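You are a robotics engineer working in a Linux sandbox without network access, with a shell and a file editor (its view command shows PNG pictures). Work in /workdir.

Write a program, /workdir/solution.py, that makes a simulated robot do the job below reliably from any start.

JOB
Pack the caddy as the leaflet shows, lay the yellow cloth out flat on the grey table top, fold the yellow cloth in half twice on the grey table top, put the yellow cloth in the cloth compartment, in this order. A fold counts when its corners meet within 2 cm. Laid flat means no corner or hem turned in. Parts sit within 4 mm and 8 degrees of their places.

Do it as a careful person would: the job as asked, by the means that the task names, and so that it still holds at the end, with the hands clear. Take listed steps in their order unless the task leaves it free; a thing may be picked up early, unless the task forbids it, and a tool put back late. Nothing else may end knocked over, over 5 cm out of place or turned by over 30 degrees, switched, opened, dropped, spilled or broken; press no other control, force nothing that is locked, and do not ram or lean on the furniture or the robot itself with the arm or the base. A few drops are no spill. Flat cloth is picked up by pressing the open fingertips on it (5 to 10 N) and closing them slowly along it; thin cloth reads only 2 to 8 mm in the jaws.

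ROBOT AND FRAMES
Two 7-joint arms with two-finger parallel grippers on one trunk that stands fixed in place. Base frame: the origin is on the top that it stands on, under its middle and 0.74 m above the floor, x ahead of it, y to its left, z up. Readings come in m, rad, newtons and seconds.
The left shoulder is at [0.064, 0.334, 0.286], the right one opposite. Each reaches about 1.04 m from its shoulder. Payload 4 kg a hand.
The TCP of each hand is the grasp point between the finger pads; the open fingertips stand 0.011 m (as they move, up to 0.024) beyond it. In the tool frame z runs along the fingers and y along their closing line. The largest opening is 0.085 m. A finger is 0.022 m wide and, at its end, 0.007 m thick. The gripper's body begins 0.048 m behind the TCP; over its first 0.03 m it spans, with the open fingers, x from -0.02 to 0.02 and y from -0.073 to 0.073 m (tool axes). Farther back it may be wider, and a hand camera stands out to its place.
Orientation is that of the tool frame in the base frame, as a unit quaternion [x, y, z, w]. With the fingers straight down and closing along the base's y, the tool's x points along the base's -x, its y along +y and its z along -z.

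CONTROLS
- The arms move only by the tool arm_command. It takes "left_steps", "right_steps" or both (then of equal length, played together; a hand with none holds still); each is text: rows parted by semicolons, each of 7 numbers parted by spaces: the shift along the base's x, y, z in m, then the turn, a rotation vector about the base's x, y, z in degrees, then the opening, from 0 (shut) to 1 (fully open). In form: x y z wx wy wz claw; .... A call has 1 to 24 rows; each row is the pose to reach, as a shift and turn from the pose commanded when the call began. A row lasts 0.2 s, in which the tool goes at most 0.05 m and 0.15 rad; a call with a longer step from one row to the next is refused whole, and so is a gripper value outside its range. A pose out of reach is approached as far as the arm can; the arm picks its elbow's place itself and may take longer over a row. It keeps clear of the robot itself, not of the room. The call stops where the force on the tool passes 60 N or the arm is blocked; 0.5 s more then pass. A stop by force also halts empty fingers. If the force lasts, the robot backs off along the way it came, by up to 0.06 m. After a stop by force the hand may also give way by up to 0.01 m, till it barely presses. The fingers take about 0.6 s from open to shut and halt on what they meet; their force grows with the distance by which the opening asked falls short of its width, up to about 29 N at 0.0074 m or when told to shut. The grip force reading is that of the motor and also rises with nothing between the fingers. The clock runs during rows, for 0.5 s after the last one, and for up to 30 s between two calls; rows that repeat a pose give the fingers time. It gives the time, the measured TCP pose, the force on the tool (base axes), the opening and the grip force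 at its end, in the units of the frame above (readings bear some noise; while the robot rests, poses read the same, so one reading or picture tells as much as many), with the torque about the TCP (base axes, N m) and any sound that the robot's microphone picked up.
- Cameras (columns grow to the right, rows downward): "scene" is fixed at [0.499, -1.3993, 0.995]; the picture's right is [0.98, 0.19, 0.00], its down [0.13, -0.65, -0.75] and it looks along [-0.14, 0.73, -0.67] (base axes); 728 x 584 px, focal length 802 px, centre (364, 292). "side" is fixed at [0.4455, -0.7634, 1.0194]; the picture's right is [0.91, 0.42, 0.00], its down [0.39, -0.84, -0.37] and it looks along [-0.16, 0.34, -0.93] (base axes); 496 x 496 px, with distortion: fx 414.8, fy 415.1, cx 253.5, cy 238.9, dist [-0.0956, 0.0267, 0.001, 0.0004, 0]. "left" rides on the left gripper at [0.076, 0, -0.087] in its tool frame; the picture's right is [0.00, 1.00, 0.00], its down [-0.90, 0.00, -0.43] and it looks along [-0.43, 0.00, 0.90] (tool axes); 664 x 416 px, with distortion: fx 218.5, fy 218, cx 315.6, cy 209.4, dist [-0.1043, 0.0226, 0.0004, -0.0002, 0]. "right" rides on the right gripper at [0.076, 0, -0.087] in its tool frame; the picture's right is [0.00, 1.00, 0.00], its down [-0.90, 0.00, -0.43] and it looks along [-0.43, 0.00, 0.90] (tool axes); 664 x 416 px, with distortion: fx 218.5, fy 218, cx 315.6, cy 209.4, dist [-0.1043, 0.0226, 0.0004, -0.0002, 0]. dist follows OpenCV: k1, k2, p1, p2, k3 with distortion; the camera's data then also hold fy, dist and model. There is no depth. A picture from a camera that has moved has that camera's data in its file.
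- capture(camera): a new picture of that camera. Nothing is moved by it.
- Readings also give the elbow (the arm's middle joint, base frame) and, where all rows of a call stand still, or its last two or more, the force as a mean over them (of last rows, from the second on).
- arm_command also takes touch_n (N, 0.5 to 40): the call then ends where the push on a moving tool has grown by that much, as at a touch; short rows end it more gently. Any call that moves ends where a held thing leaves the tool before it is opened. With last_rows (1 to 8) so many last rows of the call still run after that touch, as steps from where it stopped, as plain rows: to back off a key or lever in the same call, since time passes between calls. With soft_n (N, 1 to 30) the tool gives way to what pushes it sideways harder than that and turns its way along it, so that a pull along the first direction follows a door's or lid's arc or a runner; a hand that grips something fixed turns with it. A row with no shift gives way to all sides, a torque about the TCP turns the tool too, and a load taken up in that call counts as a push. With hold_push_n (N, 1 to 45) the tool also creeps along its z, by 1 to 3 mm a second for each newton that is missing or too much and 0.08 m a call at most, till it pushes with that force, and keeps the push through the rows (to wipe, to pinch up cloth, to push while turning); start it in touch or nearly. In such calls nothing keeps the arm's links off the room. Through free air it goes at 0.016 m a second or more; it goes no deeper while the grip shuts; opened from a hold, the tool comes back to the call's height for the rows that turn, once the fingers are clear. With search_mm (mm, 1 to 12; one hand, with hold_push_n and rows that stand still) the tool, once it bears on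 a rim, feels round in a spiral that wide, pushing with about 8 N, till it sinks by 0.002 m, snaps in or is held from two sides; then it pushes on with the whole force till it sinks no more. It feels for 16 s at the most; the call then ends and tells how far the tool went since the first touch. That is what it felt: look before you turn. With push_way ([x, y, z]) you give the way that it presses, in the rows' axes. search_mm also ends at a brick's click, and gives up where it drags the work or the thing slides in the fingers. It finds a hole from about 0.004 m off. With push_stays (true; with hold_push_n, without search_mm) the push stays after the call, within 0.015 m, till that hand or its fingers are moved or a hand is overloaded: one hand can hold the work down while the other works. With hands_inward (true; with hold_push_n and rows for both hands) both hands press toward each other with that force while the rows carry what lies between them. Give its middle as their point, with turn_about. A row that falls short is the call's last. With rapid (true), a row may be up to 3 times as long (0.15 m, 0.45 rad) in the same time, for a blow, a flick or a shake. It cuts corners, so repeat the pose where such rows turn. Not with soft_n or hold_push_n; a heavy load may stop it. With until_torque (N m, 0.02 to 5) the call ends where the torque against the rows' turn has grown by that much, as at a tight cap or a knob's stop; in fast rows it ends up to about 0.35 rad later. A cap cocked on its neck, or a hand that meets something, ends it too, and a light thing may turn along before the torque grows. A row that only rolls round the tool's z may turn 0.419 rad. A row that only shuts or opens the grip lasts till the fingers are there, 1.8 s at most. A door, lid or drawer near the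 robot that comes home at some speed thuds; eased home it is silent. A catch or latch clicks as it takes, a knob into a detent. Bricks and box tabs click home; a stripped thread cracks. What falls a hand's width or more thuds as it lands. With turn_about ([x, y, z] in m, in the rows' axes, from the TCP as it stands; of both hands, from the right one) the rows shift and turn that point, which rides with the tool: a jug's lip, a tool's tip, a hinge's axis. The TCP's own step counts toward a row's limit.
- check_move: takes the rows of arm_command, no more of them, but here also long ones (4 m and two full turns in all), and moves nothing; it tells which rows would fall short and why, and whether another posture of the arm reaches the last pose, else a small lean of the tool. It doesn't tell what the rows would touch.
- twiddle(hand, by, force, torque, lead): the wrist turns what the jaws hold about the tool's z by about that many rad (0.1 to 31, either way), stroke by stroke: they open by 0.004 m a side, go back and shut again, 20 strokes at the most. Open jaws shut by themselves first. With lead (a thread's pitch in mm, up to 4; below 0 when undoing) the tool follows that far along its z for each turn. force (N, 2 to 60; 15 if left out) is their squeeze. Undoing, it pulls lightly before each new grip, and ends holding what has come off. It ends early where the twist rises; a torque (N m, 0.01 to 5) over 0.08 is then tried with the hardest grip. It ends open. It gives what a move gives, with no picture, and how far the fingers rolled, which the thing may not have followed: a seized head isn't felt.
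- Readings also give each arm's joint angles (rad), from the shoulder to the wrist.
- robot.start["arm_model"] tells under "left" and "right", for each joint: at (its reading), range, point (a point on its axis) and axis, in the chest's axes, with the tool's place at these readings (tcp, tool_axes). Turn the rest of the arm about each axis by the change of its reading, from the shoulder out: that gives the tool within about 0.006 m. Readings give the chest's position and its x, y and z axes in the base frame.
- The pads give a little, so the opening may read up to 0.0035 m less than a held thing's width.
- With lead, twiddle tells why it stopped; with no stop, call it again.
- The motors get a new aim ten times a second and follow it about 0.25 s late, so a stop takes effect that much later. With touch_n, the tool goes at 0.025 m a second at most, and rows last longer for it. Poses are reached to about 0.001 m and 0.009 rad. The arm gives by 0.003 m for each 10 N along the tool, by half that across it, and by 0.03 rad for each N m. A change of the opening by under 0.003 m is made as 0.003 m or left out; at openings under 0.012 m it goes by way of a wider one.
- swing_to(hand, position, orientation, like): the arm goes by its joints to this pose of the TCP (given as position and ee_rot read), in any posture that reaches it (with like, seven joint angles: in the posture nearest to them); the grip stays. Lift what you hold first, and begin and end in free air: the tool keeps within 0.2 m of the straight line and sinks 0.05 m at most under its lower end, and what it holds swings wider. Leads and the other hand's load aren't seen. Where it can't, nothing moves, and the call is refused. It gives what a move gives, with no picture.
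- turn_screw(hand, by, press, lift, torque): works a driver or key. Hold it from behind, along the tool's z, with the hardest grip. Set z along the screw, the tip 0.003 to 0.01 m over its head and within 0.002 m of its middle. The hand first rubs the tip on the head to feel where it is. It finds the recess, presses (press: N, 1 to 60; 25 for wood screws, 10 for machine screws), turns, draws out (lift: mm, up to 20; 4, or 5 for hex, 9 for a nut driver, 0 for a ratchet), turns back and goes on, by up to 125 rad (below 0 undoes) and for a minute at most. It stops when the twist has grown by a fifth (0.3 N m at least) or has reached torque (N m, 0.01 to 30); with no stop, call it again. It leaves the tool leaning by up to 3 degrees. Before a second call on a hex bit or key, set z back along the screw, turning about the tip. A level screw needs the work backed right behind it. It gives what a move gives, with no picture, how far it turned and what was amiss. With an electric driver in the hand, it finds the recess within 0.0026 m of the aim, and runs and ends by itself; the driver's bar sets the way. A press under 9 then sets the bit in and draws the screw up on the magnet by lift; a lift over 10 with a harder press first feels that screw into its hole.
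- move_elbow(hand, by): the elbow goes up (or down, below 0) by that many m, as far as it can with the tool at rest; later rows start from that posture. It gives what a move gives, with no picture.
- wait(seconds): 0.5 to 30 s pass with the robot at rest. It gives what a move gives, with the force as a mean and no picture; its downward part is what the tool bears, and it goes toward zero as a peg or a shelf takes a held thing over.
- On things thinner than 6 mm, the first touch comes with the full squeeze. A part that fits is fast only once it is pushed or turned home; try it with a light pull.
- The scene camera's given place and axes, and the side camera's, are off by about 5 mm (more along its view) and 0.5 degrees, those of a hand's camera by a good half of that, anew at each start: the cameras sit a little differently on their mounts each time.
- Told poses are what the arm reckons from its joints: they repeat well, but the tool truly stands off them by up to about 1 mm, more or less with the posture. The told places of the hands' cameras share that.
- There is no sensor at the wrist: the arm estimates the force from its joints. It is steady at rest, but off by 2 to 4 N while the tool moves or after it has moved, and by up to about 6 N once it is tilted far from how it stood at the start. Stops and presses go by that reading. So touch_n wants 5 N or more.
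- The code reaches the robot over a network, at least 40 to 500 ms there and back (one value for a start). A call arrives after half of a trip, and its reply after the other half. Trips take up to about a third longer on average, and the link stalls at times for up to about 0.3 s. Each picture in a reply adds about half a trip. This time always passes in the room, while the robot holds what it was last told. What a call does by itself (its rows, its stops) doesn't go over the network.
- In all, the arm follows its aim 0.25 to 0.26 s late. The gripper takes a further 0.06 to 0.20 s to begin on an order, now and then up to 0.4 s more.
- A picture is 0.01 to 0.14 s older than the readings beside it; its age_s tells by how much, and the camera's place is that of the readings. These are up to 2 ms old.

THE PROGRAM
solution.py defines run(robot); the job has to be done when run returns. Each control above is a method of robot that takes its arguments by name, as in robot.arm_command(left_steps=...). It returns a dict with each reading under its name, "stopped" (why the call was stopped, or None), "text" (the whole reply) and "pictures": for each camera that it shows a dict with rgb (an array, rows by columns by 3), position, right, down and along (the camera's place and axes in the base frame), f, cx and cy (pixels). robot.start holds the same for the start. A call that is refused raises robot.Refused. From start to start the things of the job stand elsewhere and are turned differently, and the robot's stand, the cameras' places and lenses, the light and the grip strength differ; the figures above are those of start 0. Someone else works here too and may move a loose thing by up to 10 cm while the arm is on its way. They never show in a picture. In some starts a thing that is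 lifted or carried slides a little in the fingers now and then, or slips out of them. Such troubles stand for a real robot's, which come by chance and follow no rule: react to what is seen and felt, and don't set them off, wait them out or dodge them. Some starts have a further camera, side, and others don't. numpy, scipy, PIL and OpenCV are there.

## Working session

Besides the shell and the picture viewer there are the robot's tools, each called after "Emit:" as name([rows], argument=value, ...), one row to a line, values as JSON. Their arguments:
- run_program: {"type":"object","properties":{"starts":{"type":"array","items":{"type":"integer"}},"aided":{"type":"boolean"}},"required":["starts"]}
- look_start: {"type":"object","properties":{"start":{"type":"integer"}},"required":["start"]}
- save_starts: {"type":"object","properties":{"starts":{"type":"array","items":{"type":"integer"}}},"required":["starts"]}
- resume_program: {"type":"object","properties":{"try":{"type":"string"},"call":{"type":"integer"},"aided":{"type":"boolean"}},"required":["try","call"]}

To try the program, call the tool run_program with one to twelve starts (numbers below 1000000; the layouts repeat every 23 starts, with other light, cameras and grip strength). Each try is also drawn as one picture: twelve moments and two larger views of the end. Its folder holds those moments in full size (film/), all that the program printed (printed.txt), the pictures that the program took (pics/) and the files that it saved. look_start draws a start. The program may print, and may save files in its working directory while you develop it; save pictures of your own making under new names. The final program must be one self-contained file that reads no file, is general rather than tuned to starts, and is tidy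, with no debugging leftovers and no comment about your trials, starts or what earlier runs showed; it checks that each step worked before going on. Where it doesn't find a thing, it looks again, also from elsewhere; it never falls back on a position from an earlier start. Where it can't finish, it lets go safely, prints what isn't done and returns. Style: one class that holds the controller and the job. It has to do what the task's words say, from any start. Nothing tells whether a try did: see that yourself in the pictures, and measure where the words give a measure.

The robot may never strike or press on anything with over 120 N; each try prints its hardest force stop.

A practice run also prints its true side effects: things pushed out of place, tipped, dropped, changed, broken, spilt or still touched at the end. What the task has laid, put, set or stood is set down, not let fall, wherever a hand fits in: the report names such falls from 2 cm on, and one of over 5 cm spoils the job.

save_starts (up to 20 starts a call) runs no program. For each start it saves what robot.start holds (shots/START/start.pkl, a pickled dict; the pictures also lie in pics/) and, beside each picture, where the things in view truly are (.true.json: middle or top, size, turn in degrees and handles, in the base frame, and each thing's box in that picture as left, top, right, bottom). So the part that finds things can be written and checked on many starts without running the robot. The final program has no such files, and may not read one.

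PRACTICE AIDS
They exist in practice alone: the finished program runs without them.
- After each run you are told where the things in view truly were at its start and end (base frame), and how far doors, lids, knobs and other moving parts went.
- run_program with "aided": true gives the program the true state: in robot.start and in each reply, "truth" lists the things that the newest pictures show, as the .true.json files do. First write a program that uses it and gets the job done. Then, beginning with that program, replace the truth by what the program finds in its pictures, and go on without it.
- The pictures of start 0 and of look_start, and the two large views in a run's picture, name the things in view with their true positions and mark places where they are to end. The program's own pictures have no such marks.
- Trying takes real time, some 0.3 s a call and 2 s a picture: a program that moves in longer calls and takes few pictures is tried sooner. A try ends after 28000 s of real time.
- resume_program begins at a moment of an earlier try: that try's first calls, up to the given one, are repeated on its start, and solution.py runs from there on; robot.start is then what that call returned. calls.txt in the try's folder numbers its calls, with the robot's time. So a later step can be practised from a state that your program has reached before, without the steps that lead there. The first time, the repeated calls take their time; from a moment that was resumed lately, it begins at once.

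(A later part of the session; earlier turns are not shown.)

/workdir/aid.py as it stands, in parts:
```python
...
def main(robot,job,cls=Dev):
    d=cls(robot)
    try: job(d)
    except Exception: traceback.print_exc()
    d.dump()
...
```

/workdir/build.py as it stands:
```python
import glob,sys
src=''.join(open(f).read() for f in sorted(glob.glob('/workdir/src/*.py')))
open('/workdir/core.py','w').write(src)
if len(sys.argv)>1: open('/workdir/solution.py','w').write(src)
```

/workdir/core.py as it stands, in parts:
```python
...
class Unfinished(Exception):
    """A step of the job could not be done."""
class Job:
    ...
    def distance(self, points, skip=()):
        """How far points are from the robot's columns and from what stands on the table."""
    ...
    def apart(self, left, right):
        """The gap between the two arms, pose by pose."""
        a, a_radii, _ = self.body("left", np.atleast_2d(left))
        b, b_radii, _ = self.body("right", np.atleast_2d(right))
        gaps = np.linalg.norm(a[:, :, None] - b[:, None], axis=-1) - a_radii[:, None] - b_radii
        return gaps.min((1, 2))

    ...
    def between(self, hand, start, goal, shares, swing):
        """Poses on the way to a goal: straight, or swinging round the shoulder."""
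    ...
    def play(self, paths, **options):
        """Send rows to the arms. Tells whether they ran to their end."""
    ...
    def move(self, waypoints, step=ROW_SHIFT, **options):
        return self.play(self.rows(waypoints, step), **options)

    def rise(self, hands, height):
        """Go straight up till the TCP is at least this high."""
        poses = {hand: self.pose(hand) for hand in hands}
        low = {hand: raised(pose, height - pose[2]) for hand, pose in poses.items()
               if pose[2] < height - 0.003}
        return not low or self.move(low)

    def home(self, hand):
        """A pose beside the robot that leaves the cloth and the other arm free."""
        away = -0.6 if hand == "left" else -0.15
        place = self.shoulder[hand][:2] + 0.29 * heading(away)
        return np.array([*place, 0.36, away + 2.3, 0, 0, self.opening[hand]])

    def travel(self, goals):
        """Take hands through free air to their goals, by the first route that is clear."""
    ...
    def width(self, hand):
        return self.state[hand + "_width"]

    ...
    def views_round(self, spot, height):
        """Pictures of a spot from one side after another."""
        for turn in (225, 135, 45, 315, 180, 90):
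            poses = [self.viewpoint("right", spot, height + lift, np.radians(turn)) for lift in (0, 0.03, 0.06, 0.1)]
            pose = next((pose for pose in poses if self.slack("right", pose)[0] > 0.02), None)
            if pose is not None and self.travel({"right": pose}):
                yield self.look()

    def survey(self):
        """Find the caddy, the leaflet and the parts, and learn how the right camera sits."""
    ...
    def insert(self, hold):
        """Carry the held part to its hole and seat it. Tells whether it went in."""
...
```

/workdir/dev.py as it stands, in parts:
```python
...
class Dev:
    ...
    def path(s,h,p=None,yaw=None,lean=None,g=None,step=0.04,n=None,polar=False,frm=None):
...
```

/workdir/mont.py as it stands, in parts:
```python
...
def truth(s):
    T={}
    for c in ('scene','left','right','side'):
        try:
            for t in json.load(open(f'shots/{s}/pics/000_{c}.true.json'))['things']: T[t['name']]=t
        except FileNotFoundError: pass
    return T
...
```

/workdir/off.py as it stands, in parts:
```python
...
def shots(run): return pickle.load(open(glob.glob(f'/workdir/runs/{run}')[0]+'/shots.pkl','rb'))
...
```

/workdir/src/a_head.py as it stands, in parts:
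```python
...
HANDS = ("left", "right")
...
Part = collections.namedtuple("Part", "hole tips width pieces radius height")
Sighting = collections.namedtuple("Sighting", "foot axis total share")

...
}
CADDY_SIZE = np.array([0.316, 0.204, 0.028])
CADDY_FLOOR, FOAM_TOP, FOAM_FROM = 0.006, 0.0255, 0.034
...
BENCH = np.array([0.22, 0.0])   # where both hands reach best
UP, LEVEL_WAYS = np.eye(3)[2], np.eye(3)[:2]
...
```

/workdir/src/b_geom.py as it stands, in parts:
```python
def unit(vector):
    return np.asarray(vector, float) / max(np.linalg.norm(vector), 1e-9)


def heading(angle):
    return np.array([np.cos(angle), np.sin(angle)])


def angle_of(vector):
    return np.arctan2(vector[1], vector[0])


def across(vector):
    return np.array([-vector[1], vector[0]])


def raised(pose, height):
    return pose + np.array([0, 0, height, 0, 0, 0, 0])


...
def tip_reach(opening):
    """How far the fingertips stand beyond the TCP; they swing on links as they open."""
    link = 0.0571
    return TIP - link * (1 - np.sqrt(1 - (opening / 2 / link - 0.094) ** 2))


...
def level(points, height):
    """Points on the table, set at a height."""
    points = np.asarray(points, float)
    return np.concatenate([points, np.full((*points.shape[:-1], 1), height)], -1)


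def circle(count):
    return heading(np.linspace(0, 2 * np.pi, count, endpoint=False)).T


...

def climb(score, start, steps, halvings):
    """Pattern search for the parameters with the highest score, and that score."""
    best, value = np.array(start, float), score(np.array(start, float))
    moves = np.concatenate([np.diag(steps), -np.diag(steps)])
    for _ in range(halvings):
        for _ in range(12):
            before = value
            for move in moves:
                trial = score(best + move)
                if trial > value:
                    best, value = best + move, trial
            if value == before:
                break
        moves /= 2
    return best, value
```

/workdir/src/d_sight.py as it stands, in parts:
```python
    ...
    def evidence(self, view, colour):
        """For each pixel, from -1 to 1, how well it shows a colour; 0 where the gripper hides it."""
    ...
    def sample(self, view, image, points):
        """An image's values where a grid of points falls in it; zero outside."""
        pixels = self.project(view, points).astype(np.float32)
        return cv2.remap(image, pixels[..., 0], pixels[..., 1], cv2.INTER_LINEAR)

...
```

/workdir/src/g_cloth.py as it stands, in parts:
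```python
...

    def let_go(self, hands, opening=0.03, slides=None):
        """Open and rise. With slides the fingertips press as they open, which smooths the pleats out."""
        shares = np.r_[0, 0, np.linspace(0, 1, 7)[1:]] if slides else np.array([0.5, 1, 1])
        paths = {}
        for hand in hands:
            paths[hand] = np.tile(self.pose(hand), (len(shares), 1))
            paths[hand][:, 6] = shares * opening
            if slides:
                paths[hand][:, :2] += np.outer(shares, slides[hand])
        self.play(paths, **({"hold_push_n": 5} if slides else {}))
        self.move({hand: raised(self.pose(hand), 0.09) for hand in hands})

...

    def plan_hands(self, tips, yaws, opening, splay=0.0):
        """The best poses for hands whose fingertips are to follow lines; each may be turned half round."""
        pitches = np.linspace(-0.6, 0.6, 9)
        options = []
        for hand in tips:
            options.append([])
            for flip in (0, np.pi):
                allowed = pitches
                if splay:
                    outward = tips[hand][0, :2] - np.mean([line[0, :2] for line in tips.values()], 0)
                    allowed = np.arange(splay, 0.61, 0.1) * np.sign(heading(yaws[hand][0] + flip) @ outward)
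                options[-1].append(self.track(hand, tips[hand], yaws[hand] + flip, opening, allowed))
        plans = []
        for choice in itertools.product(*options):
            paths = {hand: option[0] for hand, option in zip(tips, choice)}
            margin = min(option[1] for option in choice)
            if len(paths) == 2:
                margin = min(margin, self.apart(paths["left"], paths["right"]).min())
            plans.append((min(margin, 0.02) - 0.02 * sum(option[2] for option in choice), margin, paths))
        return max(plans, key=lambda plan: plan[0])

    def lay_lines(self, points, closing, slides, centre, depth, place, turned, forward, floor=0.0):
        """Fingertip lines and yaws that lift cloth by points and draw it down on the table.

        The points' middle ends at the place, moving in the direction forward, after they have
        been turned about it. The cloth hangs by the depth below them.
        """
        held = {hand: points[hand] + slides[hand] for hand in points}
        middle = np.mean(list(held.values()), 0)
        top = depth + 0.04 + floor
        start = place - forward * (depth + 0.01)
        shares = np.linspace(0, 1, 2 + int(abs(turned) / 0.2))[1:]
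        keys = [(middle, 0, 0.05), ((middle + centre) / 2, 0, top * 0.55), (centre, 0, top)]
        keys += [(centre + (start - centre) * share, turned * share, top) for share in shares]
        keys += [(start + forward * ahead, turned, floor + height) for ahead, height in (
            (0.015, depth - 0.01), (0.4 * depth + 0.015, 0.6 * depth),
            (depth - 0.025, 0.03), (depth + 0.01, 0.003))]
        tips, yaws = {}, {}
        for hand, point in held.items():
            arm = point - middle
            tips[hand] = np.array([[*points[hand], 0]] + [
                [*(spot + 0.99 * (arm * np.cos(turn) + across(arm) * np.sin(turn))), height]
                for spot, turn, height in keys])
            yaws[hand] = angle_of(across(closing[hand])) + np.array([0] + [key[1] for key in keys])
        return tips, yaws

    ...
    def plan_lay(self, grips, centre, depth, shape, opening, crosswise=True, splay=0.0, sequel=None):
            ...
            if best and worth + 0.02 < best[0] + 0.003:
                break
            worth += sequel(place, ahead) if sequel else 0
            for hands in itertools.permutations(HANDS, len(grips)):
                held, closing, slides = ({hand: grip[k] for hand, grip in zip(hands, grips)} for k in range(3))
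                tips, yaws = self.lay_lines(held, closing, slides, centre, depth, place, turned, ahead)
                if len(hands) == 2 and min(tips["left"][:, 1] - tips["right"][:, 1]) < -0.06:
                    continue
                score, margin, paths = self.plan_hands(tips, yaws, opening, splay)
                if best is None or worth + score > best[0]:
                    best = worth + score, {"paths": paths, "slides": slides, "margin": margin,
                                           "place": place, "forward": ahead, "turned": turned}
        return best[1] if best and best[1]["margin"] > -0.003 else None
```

View /workdir/v/a.png

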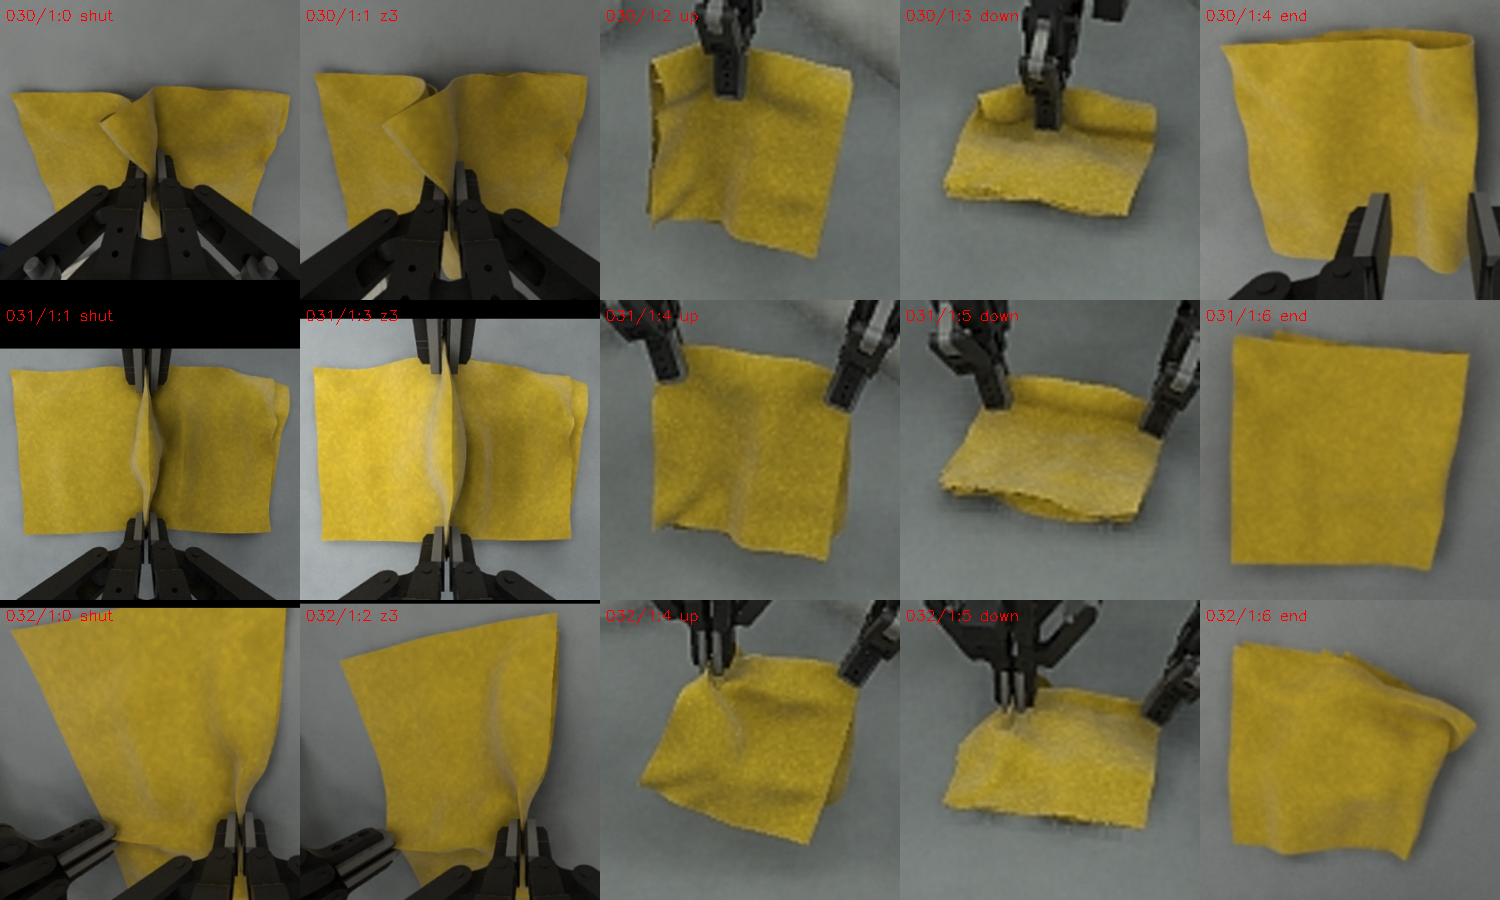

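```bash
cd /workdir && python3 - <<'E'
p='src/a_head.py'; s=open(p).read()
s=s.replace('''Sighting = collections''','''# A corner of the cloth's outline: its two edges' directions and straight lengths, and the angle between.
Corner = collections.namedtuple("Corner", "point edges lengths angle")
# A grip on cloth: the fingers' middle, their closing direction, their opening, the hand's slide as they shut.
Grip = collections.namedtuple("Grip", "point closing opening slide")
Sighting = collections''')
s=s.replace("CADDY_SIZE =","CLOTH_SIDE = 0.285\nCADDY_SIZE =",1)
open(p,'w').write(s)
open('src/g_cloth.py','w').write('''
    # ---- Seeing the cloth ----

    def see_cloth(self, height=0.34):
        """The cloth's outline on the table, anticlockwise, as points 2 mm apart."""
        self.rise(HANDS, 0.14)
        self.travel({"left": self.home("left")})
        spots = [self.cloth.mean(0), BENCH, *(BENCH + 0.25 * circle(5))]
        for _ in range(8):
            spot = spots.pop(0)
            span = np.arange(-0.4, 0.4, 0.001)
            grid = level(np.dstack(np.meshgrid(span, span)) + spot, 0.002)
            yellow = seen = 0
            for view in self.views_round(spot, height):
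                yellow = yellow + self.sample(view, self.evidence(view, "yellow"), grid)
                seen = seen + self.sample(view, view["free"], grid)
                mask = cv2.morphologyEx((yellow > 0).astype(np.uint8), cv2.MORPH_OPEN, np.ones((3, 3), np.uint8))
                contour = max(cv2.findContours(mask, cv2.RETR_EXTERNAL, cv2.CHAIN_APPROX_NONE)[0],
                              key=len, default=np.zeros((1, 1, 2), int))[::-1, 0]
                if len(contour) < 250:
                    break
                outline = grid[contour[:, 1], contour[:, 0], :2]
                if np.linalg.norm(outline.mean(0) - spot) > 0.1:
                    spots.insert(0, outline.mean(0))
                    break
                if ndimage.minimum_filter(seen, 13)[contour[:, 1], contour[:, 0]].min() > 0.9:
                    self.cloth = evenly(ndimage.gaussian_filter1d(outline, 1.5, axis=0, mode="wrap"), 0.002)
                    return self.cloth
            if not spots:
                break
        raise Unfinished("the cloth was not found")

    # ---- Handling cloth ----

    def pinch(self, poses, slides, force=8):
        """Press open fingertips on the cloth and shut them slowly while the hands slide as given."""
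        self.rise(HANDS, 0.14)
        idle = {hand: self.home(hand) for hand in HANDS if hand not in poses}
        if not ((not idle or self.travel(idle))
                and self.travel({hand: raised(pose, 0.09) for hand, pose in poses.items()})
                and self.move({hand: raised(pose, 0.012) for hand, pose in poses.items()})):
            return False
        self.move({hand: raised(pose, 0.003) for hand, pose in poses.items()}, 0.005)
        self.play({hand: [self.pose(hand)] * 2 for hand in poses}, hold_push_n=force)
        count = int((min(pose[6] for pose in poses.values()) - 0.008) / 0.0036)
        paths = {}
        for hand, pose in poses.items():
            openings = np.r_[np.linspace(pose[6], 0.008, count + 1)[1:], 0]
            paths[hand] = np.tile(self.pose(hand), (len(openings), 1))
            paths[hand][:, :2] += np.outer(1 - openings / pose[6], slides[hand])
            paths[hand][:, 2] += tip_reach(openings) - tip_reach(pose[6])
            paths[hand][:, 6] = openings
        self.play(paths, hold_push_n=force)
        self.play({hand: [raised(self.pose(hand), 0.004)] * 2 for hand in poses})
        return all(self.width(hand) > 0.0008 for hand in poses)

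'''+(lambda s:s[s.index("    def let_go("):s.index("    def lay_lines(")])(open('src/g_cloth.py').read())+'''    def lay_lines(self, grips, centre, depth, place, turned, forward, floor=0.0):
        """Fingertip lines and yaws that lift cloth by grips and draw it down on the table.

        The grips' middle ends at the place, moving in the direction forward, after they have
        been turned about it. The cloth hangs by the depth below them.
        """
        held = {hand: grip.point + grip.slide for hand, grip in grips.items()}
        middle = np.mean(list(held.values()), 0)
        top = depth + 0.04 + floor
        start = place - forward * (depth + 0.01)
        shares = np.linspace(0, 1, 2 + int(abs(turned) / 0.2))[1:]
        keys = [(middle, 0, 0.05), ((middle + centre) / 2, 0, top * 0.55), (centre, 0, top)]
        keys += [(centre + (start - centre) * share, turned * share, top) for share in shares]
        keys += [(start + forward * ahead, turned, floor + height) for ahead, height in (
            (0.015, depth - 0.01), (0.4 * depth + 0.015, 0.6 * depth),
            (depth - 0.025, 0.03), (depth + 0.01, 0.003))]
        tips, yaws = {}, {}
        for hand, point in held.items():
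            arm = point - middle
            tips[hand] = np.array([[*grips[hand].point, 0]] + [
                [*(spot + 0.99 * (arm * np.cos(turn) + across(arm) * np.sin(turn))), height]
                for spot, turn, height in keys])
            yaws[hand] = angle_of(across(grips[hand].closing)) + np.array([0] + [key[1] for key in keys])
        return tips, yaws

    def plan_lay(self, grips, centre, depth, shape, crosswise=True, splay=0.0, sequel=None):
        """Choose hands and a free place on the table for lifting the cloth by grips and laying it down.

        The cloth comes to lie behind the grips, on the side where its centre is now. The shape lists
        points of the laid cloth, sideways and back from the grips, with the room each needs.
        """
        points = np.array([grip.point for grip in grips])
        middle = points.mean(0)
        forward = unit(middle - centre)
        if len(grips) == 2:
            forward = across(unit(points[1] - points[0]))
            forward *= np.sign(forward @ (middle - centre))
        shifts = np.array(list(itertools.product(np.arange(-0.08, 0.1, 0.02), np.arange(-0.12, 0.15, 0.03))))
        candidates = []
        for angle in np.radians(np.arange(0, 360, 15)):
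            ahead = heading(angle)
            turned = (angle - angle_of(forward) + np.pi) % (2 * np.pi) - np.pi
            places = BENCH + shifts + ahead * depth / 2
            outline = places[:, None] + shape[:, :1] * across(ahead) - shape[:, 1:2] * ahead
            room = np.min([self.distance(level(outline, height)) - need
                           for height, need in ((0.0, 0.01), (0.09, shape[:, 2]))], (0, 2))
            worth = (np.minimum(room, 0.015) - 0.06 * np.linalg.norm(shifts, axis=1) - 0.002 * abs(turned)
                     - 0.012 * ahead[1 if crosswise else 0] ** 2)
            candidates += [(worth[k], places[k], ahead, turned) for k in np.argsort(-worth)[:4]]
        best = None
        for worth, place, ahead, turned in sorted(candidates, key=lambda item: -item[0])[:40]:
            if best and worth + 0.02 < best[0] + 0.003:
                break
            worth += sequel(place, ahead) if sequel else 0
            for hands in itertools.permutations(HANDS, len(grips)):
                shared = dict(zip(hands, grips))
                tips, yaws = self.lay_lines(shared, centre, depth, place, turned, ahead)
                if len(hands) == 2 and min(tips["left"][:, 1] - tips["right"][:, 1]) < -0.06:
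                    continue
                score, margin, paths = self.plan_hands(tips, yaws, grips[0].opening, splay)
                if best is None or worth + score > best[0]:
                    best = worth + score, {"paths": paths, "grips": shared, "margin": margin,
                                           "place": place, "forward": ahead, "turned": turned}
        return best[1] if best and best[1]["margin"] > -0.003 else None

    def lift_and_lay(self, plan, spread=False):
        """Pinch at a plan's first poses, follow the rest and let go. Tells whether the grips held."""
        paths, slides = plan["paths"], {hand: grip.slide for hand, grip in plan["grips"].items()}
        held = self.pinch({hand: path[0] for hand, path in paths.items()}, slides)
        if held:
            for part, step in ((slice(1, -4), 0.03), (slice(-4, None), 0.022)):
                if not self.move({hand: path[part] for hand, path in paths.items()}, step):
                    self.move({hand: path[part][-1] for hand, path in paths.items()}, step)
            held = all(self.width(hand) > 0.0005 for hand in paths)
        back = Rotation.from_rotvec(UP * plan["turned"]).as_matrix()[:2, :2]
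        self.let_go(list(paths), 0.04, {hand: -back @ slides[hand] for hand in paths} if spread and held else None)
        return held
''')
p='src/b_geom.py'; s=open(p).read()
s=s.replace("def climb(",'''def evenly(loop, spacing):
    """Evenly spaced points round a closed line, anticlockwise."""
    loop = np.r_[loop, loop[:1]][::1 if cv2.contourArea(loop.astype(np.float32), True) > 0 else -1]
    way = np.r_[0, np.cumsum(np.linalg.norm(np.diff(loop, axis=0), axis=1))]
    return np.stack([np.interp(np.arange(0, way[-1], spacing), way, values) for values in loop.T], 1)


def area_of(outline):
    return cv2.contourArea(outline.astype(np.float32))


def middle_of(outline):
    moments = cv2.moments(outline.astype(np.float32))
    return np.array([moments["m10"], moments["m01"]]) / moments["m00"]


def corners_of(outline):
    """The corners that point out of an outline with points 2 mm apart."""
    def angle(ahead, behind):
        return (angle_of(behind) - angle_of(ahead)) % (2 * np.pi)

    angles = angle((np.roll(outline, -12, 0) - outline).T, (np.roll(outline, 12, 0) - outline).T)
    corners = []
    for index in np.flatnonzero((angles == ndimage.minimum_filter1d(angles, 21, mode="wrap")) & (angles < 2.4)):
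        edges, lengths = [], []
        for way in (1, -1):
            leg = outline[(index + way * np.arange(3, 220)) % len(outline)]
            edges.append(unit(leg[22] - leg[0]))
            count = 5
            while count < len(leg) and np.abs(
                    (leg[:count] - leg[0]) @ across(unit(leg[count] - leg[0]))).max() < 0.008:
                count += 2
            lengths.append(np.linalg.norm(leg[count - 2] - outline[index]))
        corners.append(Corner(outline[index], np.array(edges), np.array(lengths), angle(*edges)))
    return corners


def climb(''')
open(p,'w').write(s)
open('src/h_flat.py','w').write('''
    # ---- Laying the cloth flat ----

    def tip_grip(self, corner):
        """A grip across a corner of any shape."""
        inward = heading(angle_of(corner.edges[0]) + corner.angle / 2)
        return Grip(corner.point + 0.022 * inward, across(inward), 0.04, np.zeros(2))

    def edge_grip(self, corner, other):
        """A grip on a square corner that pleats its edge toward another corner and turns nothing in."""
        which = np.argmax(corner.edges @ (other.point - corner.point))
        edge = corner.edges[which]
        inward = across(edge) * (1 - 2 * which)
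        return Grip(corner.point + 0.025 * edge + 0.012 * inward, edge, 0.036, 0.018 * edge)

    def plan_hang(self, corner, centre):
        """Lift the cloth by one corner and draw it out to its full length."""
        shape = np.array([(0, 0, 0.06), (0.07, 0.2, 0.01), (-0.07, 0.2, 0.01), (0.07, 0.3, 0.01),
                          (-0.07, 0.3, 0.01), (0, 0.39, 0.06)])
        return self.plan_lay([self.tip_grip(corner)], centre, 0.39, shape, crosswise=False)

    def plan_diagonal(self, ends, centre):
        """Lift the cloth by two opposite corners and lay it down as a triangle."""
        grips = [self.tip_grip(corner) for corner in ends]
        shape = np.array([(0.2, 0, 0.05), (-0.2, 0, 0.05), (0, 0, 0.01), (0.1, 0.1, 0.01), (-0.1, 0.1, 0.01), (0, 0.2, 0.06)])
        middle, side = (grips[0].point + grips[1].point) / 2, across(unit(grips[1].point - grips[0].point))
        plans = [self.plan_lay(grips, middle + 0.005 * sign * side, 0.2, shape) for sign in (1, -1)]
        return max(filter(None, plans), key=lambda plan: min(plan["margin"], 0.015) + 0.005 * plan["forward"][0], default=None)

    def plan_edge(self, ends, centre):
        """Lift the cloth by two neighbouring corners and lay it down open."""
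        grips = [self.edge_grip(corner, other) if abs(corner.angle - np.pi / 2) < 0.45 else self.tip_grip(corner)
                 for corner, other in (ends, ends[::-1])]
        half = CLOTH_SIDE / 2
        shape = np.array([(side * half, back * half, 0.05 if side and back != 1 else 0.01)
                          for side in (-1, 0, 1) for back in (0, 1, 2)])
        return self.plan_lay(grips, centre, CLOTH_SIDE - 0.01, shape)
''')
p='src/g_cloth.py'; s=open(p).read()
s=s.replace("def plan_hands(self, tips, yaws, opening, splay=0.0):","def plan_hands(self, tips, yaws, openings, splay=0.0):").replace("yaws[hand] + flip, opening, allowed)","yaws[hand] + flip, openings[hand], allowed)")
s=s.replace("self.plan_hands(tips, yaws, grips[0].opening, splay)","self.plan_hands(\n                    tips, yaws, {hand: grip.opening for hand, grip in shared.items()}, splay)")
open(p,'w').write(s)
E
python3 build.py
cat > solution.py <<'E'
import sys; sys.path.insert(0,'/workdir')
from lab import *
def see(d,tag):
    d.tag=tag; o=d.see_cloth(); d.tag=''; d.shots[-1]['outline']=o
    K=corners_of(o); print(tag,'t',round(d.state['time']),'area %.2f'%(area_of(o)/.285**2),'open',d.truth['yellow cloth']['lies_open'],len(K),end=' ')
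    return o,K,middle_of(o)
def do(d,plan,**k):
    if plan is None: print('NO PLAN'); raise Unfinished('no plan')
    d.shots[-1]['grips']=list(plan['grips'].values())
    r=d.lift_and_lay(plan,**k); print(''.join(h[0] for h in plan['paths']),'m %.3f'%plan['margin'],'fwd',round(np.degrees(angle_of(plan['forward']))),'turn',round(np.degrees(plan['turned'])),r)
def job(d):
    d.survey()
    o,K,c=see(d,'S0')
    for i in range(3):
        K.sort(key=(lambda k:-np.linalg.norm(k.point-c)) if i==0 else (lambda k:k.point@plan['forward']))
        plan=next(filter(None,(d.plan_hang(k,c) for k in K[:3])),None); do(d,plan)
        o,K,c=see(d,'S1')
        ends=max(itertools.combinations(K,2),key=lambda p:np.linalg.norm(p[0].point-p[1].point))
        L=np.linalg.norm(ends[0].point-ends[1].point); print('L %.3f'%L,end=' ')
        if L>.355: break
    plan=d.plan_diagonal(ends,c); do(d,plan)
    o,K,c=see(d,'S2')
    f=plan['forward']; apex=min(K,key=lambda k:k.point@f); E=[min(K,key=lambda k:s*k.point@across(f)) for s in (1,-1)]
    P=[p for p in (d.plan_edge((apex,e),c) for e in E) if p]; plan=max(P,key=lambda p:p['margin'],default=None); do(d,plan)
    o,K,c=see(d,'S3')
    f=plan['forward']; E=[min(K,key=lambda k:k.point@(f+s*across(f))) for s in (1,-1)]
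    plan=d.plan_edge(E,c); do(d,plan,spread=True)
    o,K,c=see(d,'S4')
def run(robot): main(robot,job)
E
```

```text
Traceback (most recent call last):
  File "<stdin>", line 65, in <module>
  File "<stdin>", line 65, in <lambda>
ValueError: substring not found
```

Emit:
run_program(starts=[0,2,3,5,7,9], aided=true)

```text
start 0: the program ran to its end; ended at 33 s after 15 calls; force stops 0; side effects: none; picture: runs/033_start0/film.png
truly, at the start (base frame, m): optics caddy middle [0.496, -0.417, 0.014], turned -46.0 degrees; air blower middle [0.439, -0.588, 0.049], turned -85.0 degrees; lens cleaner bottle middle [0.28, -0.409, 0.044], turned 97.0 degrees; swab tube middle [0.488, -0.771, 0.04], turned 165.0 degrees; lens brush middle [0.209, -0.511, 0.037], turned -151.0 degrees; magnifying loupe middle [0.202, -0.382, 0.022], turned -99.0 degrees; blue cover glass pot middle [0.564, -0.718, 0.018], turned -150.0 degrees; orange cover glass pot middle [0.505, -0.662, 0.018], turned 15.0 degrees; yellow cloth middle [0.158, -0.142, 0.018], its own corners [[0.085, -0.124, 0.001], [0.147, -0.155, 0.001], [0.286, -0.155, 0.001], [0.166, -0.186, 0.015]], 20% lying open; grey table top top [0.354, -0.212, 0.0], turned -45.0 degrees; cloth compartment top [0.453, -0.373, 0.006], turned -46.0 degrees; leaflet middle [0.647, -0.229, 0.133], turned -47.0 degrees
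truly, at the end (base frame, m): optics caddy middle [0.496, -0.417, 0.014], turned -46.0 degrees; air blower middle [0.439, -0.588, 0.049], turned -85.0 degrees; lens cleaner bottle middle [0.28, -0.409, 0.044], turned 97.0 degrees; swab tube middle [0.488, -0.771, 0.04], turned 165.0 degrees; lens brush middle [0.209, -0.511, 0.037], turned -151.0 degrees; magnifying loupe middle [0.202, -0.382, 0.022], turned -99.0 degrees; blue cover glass pot middle [0.564, -0.718, 0.018], turned -150.0 degrees; orange cover glass pot middle [0.505, -0.662, 0.018], turned 15.0 degrees; yellow cloth middle [0.158, -0.142, 0.018], its own corners [[0.085, -0.124, 0.001], [0.147, -0.155, 0.001], [0.286, -0.155, 0.001], [0.166, -0.186, 0.015]], 20% lying open; grey table top top [0.354, -0.212, 0.0], turned -45.0 degrees; cloth compartment top [0.453, -0.373, 0.006], turned -46.0 degrees; leaflet middle [0.647, -0.229, 0.133], turned -47.0 degrees
Traceback (most recent call last):
  File "/workdir/aid.py", line 40, in main
    try: job(d)
         ~~~^^^
  File "solution.py", line 13, in job
    o,K,c=see(d,'S0')
          ~~~^^^^^^^^
  File "solution.py", line 4, in see
    d.tag=tag; o=d.see_cloth(); d.tag=''; d.shots[-1]['outline']=o
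                 ^^^^^^^^^^^
AttributeError: 'Dev' object has no attribute 'see_cloth'

start 2: the program ran to its end; ended at 32 s after 14 calls; force stops 0; side effects: none; picture: runs/033_start2/film.png
truly, at the start (base frame, m): optics caddy middle [0.52, -0.48, 0.014], turned -46.0 degrees; air blower middle [0.425, -0.676, 0.049], turned 179.0 degrees; lens cleaner bottle middle [0.289, -0.316, 0.044], turned 128.0 degrees; swab tube middle [0.555, -0.712, 0.04], turned -31.0 degrees; lens brush middle [0.444, -0.753, 0.037], turned -32.0 degrees; magnifying loupe middle [0.169, -0.417, 0.022], turned -127.0 degrees; blue cover glass pot middle [0.262, -0.418, 0.018], turned -128.0 degrees; orange cover glass pot middle [0.317, -0.618, 0.018], turned 142.0 degrees; yellow cloth middle [0.078, -0.177, 0.015], its own corners [[0.008, -0.116, 0.001], [0.103, -0.154, 0.011], [0.208, -0.211, 0.001], [0.091, -0.271, 0.001]], 23% lying open; grey table top top [0.354, -0.212, 0.0], turned -45.0 degrees; cloth compartment top [0.477, -0.435, 0.006], turned -46.0 degrees; leaflet middle [0.598, -0.152, 0.133], turned -47.0 degrees
truly, at the end (base frame, m): optics caddy middle [0.52, -0.48, 0.014], turned -46.0 degrees; air blower middle [0.425, -0.676, 0.049], turned 179.0 degrees; lens cleaner bottle middle [0.289, -0.316, 0.044], turned 128.0 degrees; swab tube middle [0.555, -0.712, 0.04], turned -31.0 degrees; lens brush middle [0.444, -0.753, 0.037], turned -32.0 degrees; magnifying loupe middle [0.169, -0.417, 0.022], turned -127.0 degrees; blue cover glass pot middle [0.262, -0.418, 0.018], turned -128.0 degrees; orange cover glass pot middle [0.317, -0.618, 0.018], turned 142.0 degrees; yellow cloth middle [0.078, -0.177, 0.015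], its own corners [[0.008, -0.116, 0.001], [0.103, -0.154, 0.011], [0.208, -0.211, 0.001], [0.091, -0.271, 0.001]], 23% lying open; grey table top top [0.354, -0.212, 0.0], turned -45.0 degrees; cloth compartment top [0.477, -0.435, 0.006], turned -46.0 degrees; leaflet middle [0.598, -0.152, 0.133], turned -47.0 degrees
Traceback (most recent call last):
  File "/workdir/aid.py", line 40, in main
    try: job(d)
         ~~~^^^
  File "solution.py", line 13, in job
    o,K,c=see(d,'S0')
          ~~~^^^^^^^^
  File "solution.py", line 4, in see
    d.tag=tag; o=d.see_cloth(); d.tag=''; d.shots[-1]['outline']=o
                 ^^^^^^^^^^^
AttributeError: 'Dev' object has no attribute 'see_cloth'

start 3: the program ran to its end; ended at 31 s after 14 calls; force stops 0; side effects: none; picture: runs/033_start3/film.png
truly, at the start (base frame, m): optics caddy middle [0.528, -0.461, 0.014], turned -39.0 degrees; air blower middle [0.582, -0.714, 0.049], turned -143.0 degrees; lens cleaner bottle middle [0.425, -0.621, 0.044], turned 12.0 degrees; swab tube middle [0.269, -0.511, 0.04], turned 87.0 degrees; lens brush middle [0.515, -0.684, 0.037], turned 127.0 degrees; magnifying loupe middle [0.445, -0.691, 0.022], turned 52.0 degrees; blue cover glass pot middle [0.202, -0.368, 0.018], turned 156.0 degrees; orange cover glass pot middle [0.312, -0.554, 0.018], turned 126.0 degrees; yellow cloth middle [0.17, -0.186, 0.019], its own corners [[0.081, -0.141, 0.001], [0.176, -0.189, 0.001], [0.301, -0.207, 0.001], [0.15, -0.268, 0.001]], 23% lying open; grey table top top [0.354, -0.212, 0.0], turned -45.0 degrees; cloth compartment top [0.48, -0.422, 0.006], turned -39.0 degrees; leaflet middle [0.624, -0.158, 0.133], turned -44.0 degrees
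truly, at the end (base frame, m): optics caddy middle [0.528, -0.461, 0.014], turned -39.0 degrees; air blower middle [0.582, -0.714, 0.049], turned -143.0 degrees; lens cleaner bottle middle [0.425, -0.621, 0.044], turned 12.0 degrees; swab tube middle [0.269, -0.511, 0.04], turned 87.0 degrees; lens brush middle [0.515, -0.684, 0.037], turned 127.0 degrees; magnifying loupe middle [0.445, -0.691, 0.022], turned 52.0 degrees; blue cover glass pot middle [0.202, -0.368, 0.018], turned 156.0 degrees; orange cover glass pot middle [0.312, -0.554, 0.018], turned 126.0 degrees; yellow cloth middle [0.17, -0.186, 0.019], its own corners [[0.081, -0.141, 0.001], [0.176, -0.189, 0.001], [0.301, -0.207, 0.001], [0.15, -0.268, 0.001]], 23% lying open; grey table top top [0.354, -0.212, 0.0], turned -45.0 degrees; cloth compartment top [0.48, -0.422, 0.006], turned -39.0 degrees; leaflet middle [0.624, -0.158, 0.133], turned -44.0 degrees
Traceback (most recent call last):
  File "/workdir/aid.py", line 40, in main
    try: job(d)
         ~~~^^^
  File "solution.py", line 13, in job
    o,K,c=see(d,'S0')
          ~~~^^^^^^^^
  File "solution.py", line 4, in see
    d.tag=tag; o=d.see_cloth(); d.tag=''; d.shots[-1]['outline']=o
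                 ^^^^^^^^^^^
AttributeError: 'Dev' object has no attribute 'see_cloth'

start 5: the program ran to its end; ended at 29 s after 15 calls; force stops 0; side effects: none; picture: runs/033_start5/film.png
truly, at the start (base frame, m): optics caddy middle [0.548, -0.486, 0.014], turned 133.0 degrees; air blower middle [0.5, -0.669, 0.049], turned -67.0 degrees; lens cleaner bottle middle [0.324, -0.576, 0.044], turned -158.0 degrees; swab tube middle [0.438, -0.599, 0.04], turned 111.0 degrees; lens brush middle [0.275, -0.471, 0.037], turned -96.0 degrees; magnifying loupe middle [0.241, -0.37, 0.022], turned 165.0 degrees; blue cover glass pot middle [0.39, -0.674, 0.018], turned 20.0 degrees; orange cover glass pot middle [0.639, -0.719, 0.018], turned -130.0 degrees; yellow cloth middle [0.17, -0.23, 0.016], its own corners [[0.115, -0.227, 0.001], [0.176, -0.221, 0.001], [0.299, -0.22, 0.001], [0.159, -0.3, 0.001]], 23% lying open; grey table top top [0.354, -0.212, 0.0], turned -45.0 degrees; cloth compartment top [0.59, -0.532, 0.006], turned 133.0 degrees; leaflet middle [0.619, -0.211, 0.133], turned -41.0 degrees
truly, at the end (base frame, m): optics caddy middle [0.548, -0.486, 0.014], turned 133.0 degrees; air blower middle [0.5, -0.669, 0.049], turned -67.0 degrees; lens cleaner bottle middle [0.324, -0.576, 0.044], turned -158.0 degrees; swab tube middle [0.438, -0.599, 0.04], turned 111.0 degrees; lens brush middle [0.275, -0.471, 0.037], turned -96.0 degrees; magnifying loupe middle [0.241, -0.37, 0.022], turned 165.0 degrees; blue cover glass pot middle [0.39, -0.674, 0.018], turned 20.0 degrees; orange cover glass pot middle [0.639, -0.719, 0.018], turned -130.0 degrees; yellow cloth middle [0.17, -0.23, 0.016], its own corners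 [[0.115, -0.227, 0.001], [0.176, -0.221, 0.001], [0.299, -0.22, 0.001], [0.159, -0.3, 0.001]], 23% lying open; grey table top top [0.354, -0.212, 0.0], turned -45.0 degrees; cloth compartment top [0.59, -0.532, 0.006], turned 133.0 degrees; leaflet middle [0.619, -0.211, 0.133], turned -41.0 degrees
Traceback (most recent call last):
  File "/workdir/aid.py", line 40, in main
    try: job(d)
         ~~~^^^
  File "solution.py", line 13, in job
    o,K,c=see(d,'S0')
          ~~~^^^^^^^^
  File "solution.py", line 4, in see
    d.tag=tag; o=d.see_cloth(); d.tag=''; d.shots[-1]['outline']=o
                 ^^^^^^^^^^^
AttributeError: 'Dev' object has no attribute 'see_cloth'

start 7: the program ran to its end; ended at 34 s after 14 calls; force stops 0; side effects: none; picture: runs/033_start7/film.png
truly, at the start (base frame, m): optics caddy middle [0.519, -0.446, 0.014], turned -46.0 degrees; air blower middle [0.253, -0.414, 0.049], turned -16.0 degrees; lens cleaner bottle middle [0.33, -0.328, 0.044], turned -40.0 degrees; swab tube middle [0.347, -0.594, 0.04], turned 163.0 degrees; lens brush middle [0.278, -0.559, 0.037], turned 138.0 degrees; magnifying loupe middle [0.231, -0.494, 0.022], turned -160.0 degrees; blue cover glass pot middle [0.429, -0.647, 0.018], turned -55.0 degrees; orange cover glass pot middle [0.363, -0.508, 0.018], turned 6.0 degrees; yellow cloth middle [0.169, -0.144, 0.018], its own corners [[0.097, -0.094, 0.001], [0.172, -0.12, 0.001], [0.295, -0.178, 0.001], [0.146, -0.207, 0.001]], 22% lying open; grey table top top [0.354, -0.212, 0.0], turned -45.0 degrees; cloth compartment top [0.476, -0.402, 0.006], turned -46.0 degrees; leaflet middle [0.622, -0.189, 0.133], turned -49.0 degrees
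truly, at the end (base frame, m): optics caddy middle [0.519, -0.446, 0.014], turned -46.0 degrees; air blower middle [0.253, -0.414, 0.049], turned -16.0 degrees; lens cleaner bottle middle [0.33, -0.328, 0.044], turned -40.0 degrees; swab tube middle [0.347, -0.594, 0.04], turned 163.0 degrees; lens brush middle [0.278, -0.559, 0.037], turned 138.0 degrees; magnifying loupe middle [0.231, -0.494, 0.022], turned -160.0 degrees; blue cover glass pot middle [0.429, -0.647, 0.018], turned -55.0 degrees; orange cover glass pot middle [0.363, -0.508, 0.018], turned 6.0 degrees; yellow cloth middle [0.169, -0.144, 0.018], its own corners [[0.097, -0.094, 0.001], [0.172, -0.12, 0.001], [0.295, -0.178, 0.001], [0.146, -0.207, 0.001]], 22% lying open; grey table top top [0.354, -0.212, 0.0], turned -45.0 degrees; cloth compartment top [0.476, -0.402, 0.006], turned -46.0 degrees; leaflet middle [0.622, -0.189, 0.133], turned -49.0 degrees
Traceback (most recent call last):
  File "/workdir/aid.py", line 40, in main
    try: job(d)
         ~~~^^^
  File "solution.py", line 13, in job
    o,K,c=see(d,'S0')
          ~~~^^^^^^^^
  File "solution.py", line 4, in see
    d.tag=tag; o=d.see_cloth(); d.tag=''; d.shots[-1]['outline']=o
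                 ^^^^^^^^^^^
AttributeError: 'Dev' object has no attribute 'see_cloth'

start 9: the program ran to its end; ended at 28 s after 14 calls; force stops 0; side effects: none; picture: runs/033_start9/film.png
truly, at the start (base frame, m): optics caddy middle [0.518, -0.438, 0.014], turned -48.0 degrees; air blower middle [0.532, -0.684, 0.049], turned 76.0 degrees; lens cleaner bottle middle [0.212, -0.45, 0.044], turned -111.0 degrees; swab tube middle [0.479, -0.723, 0.04], turned 127.0 degrees; lens brush middle [0.271, -0.471, 0.037], turned 41.0 degrees; magnifying loupe middle [0.207, -0.537, 0.022], turned -85.0 degrees; blue cover glass pot middle [0.465, -0.636, 0.018], turned -145.0 degrees; orange cover glass pot middle [0.396, -0.555, 0.018], turned -142.0 degrees; yellow cloth middle [0.143, -0.167, 0.019], its own corners [[0.059, -0.178, 0.001], [0.142, -0.197, 0.001], [0.278, -0.154, 0.001], [0.154, -0.221, 0.001]], 21% lying open; grey table top top [0.354, -0.212, 0.0], turned -45.0 degrees; cloth compartment top [0.477, -0.392, 0.006], turned -48.0 degrees; leaflet middle [0.646, -0.212, 0.133], turned -51.0 degrees
truly, at the end (base frame, m): optics caddy middle [0.518, -0.438, 0.014], turned -48.0 degrees; air blower middle [0.532, -0.684, 0.049], turned 76.0 degrees; lens cleaner bottle middle [0.212, -0.45, 0.044], turned -111.0 degrees; swab tube middle [0.479, -0.723, 0.04], turned 127.0 degrees; lens brush middle [0.271, -0.471, 0.037], turned 41.0 degrees; magnifying loupe middle [0.207, -0.537, 0.022], turned -85.0 degrees; blue cover glass pot middle [0.465, -0.636, 0.018], turned -145.0 degrees; orange cover glass pot middle [0.396, -0.555, 0.018], turned -142.0 degrees; yellow cloth middle [0.143, -0.167, 0.019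], its own corners [[0.059, -0.178, 0.001], [0.142, -0.197, 0.001], [0.278, -0.154, 0.001], [0.154, -0.221, 0.001]], 21% lying open; grey table top top [0.354, -0.212, 0.0], turned -45.0 degrees; cloth compartment top [0.477, -0.392, 0.006], turned -48.0 degrees; leaflet middle [0.646, -0.212, 0.133], turned -51.0 degrees
Traceback (most recent call last):
  File "/workdir/aid.py", line 40, in main
    try: job(d)
         ~~~^^^
  File "solution.py", line 13, in job
    o,K,c=see(d,'S0')
          ~~~^^^^^^^^
  File "solution.py", line 4, in see
    d.tag=tag; o=d.see_cloth(); d.tag=''; d.shots[-1]['outline']=o
                 ^^^^^^^^^^^
AttributeError: 'Dev' object has no attribute 'see_cloth'
```

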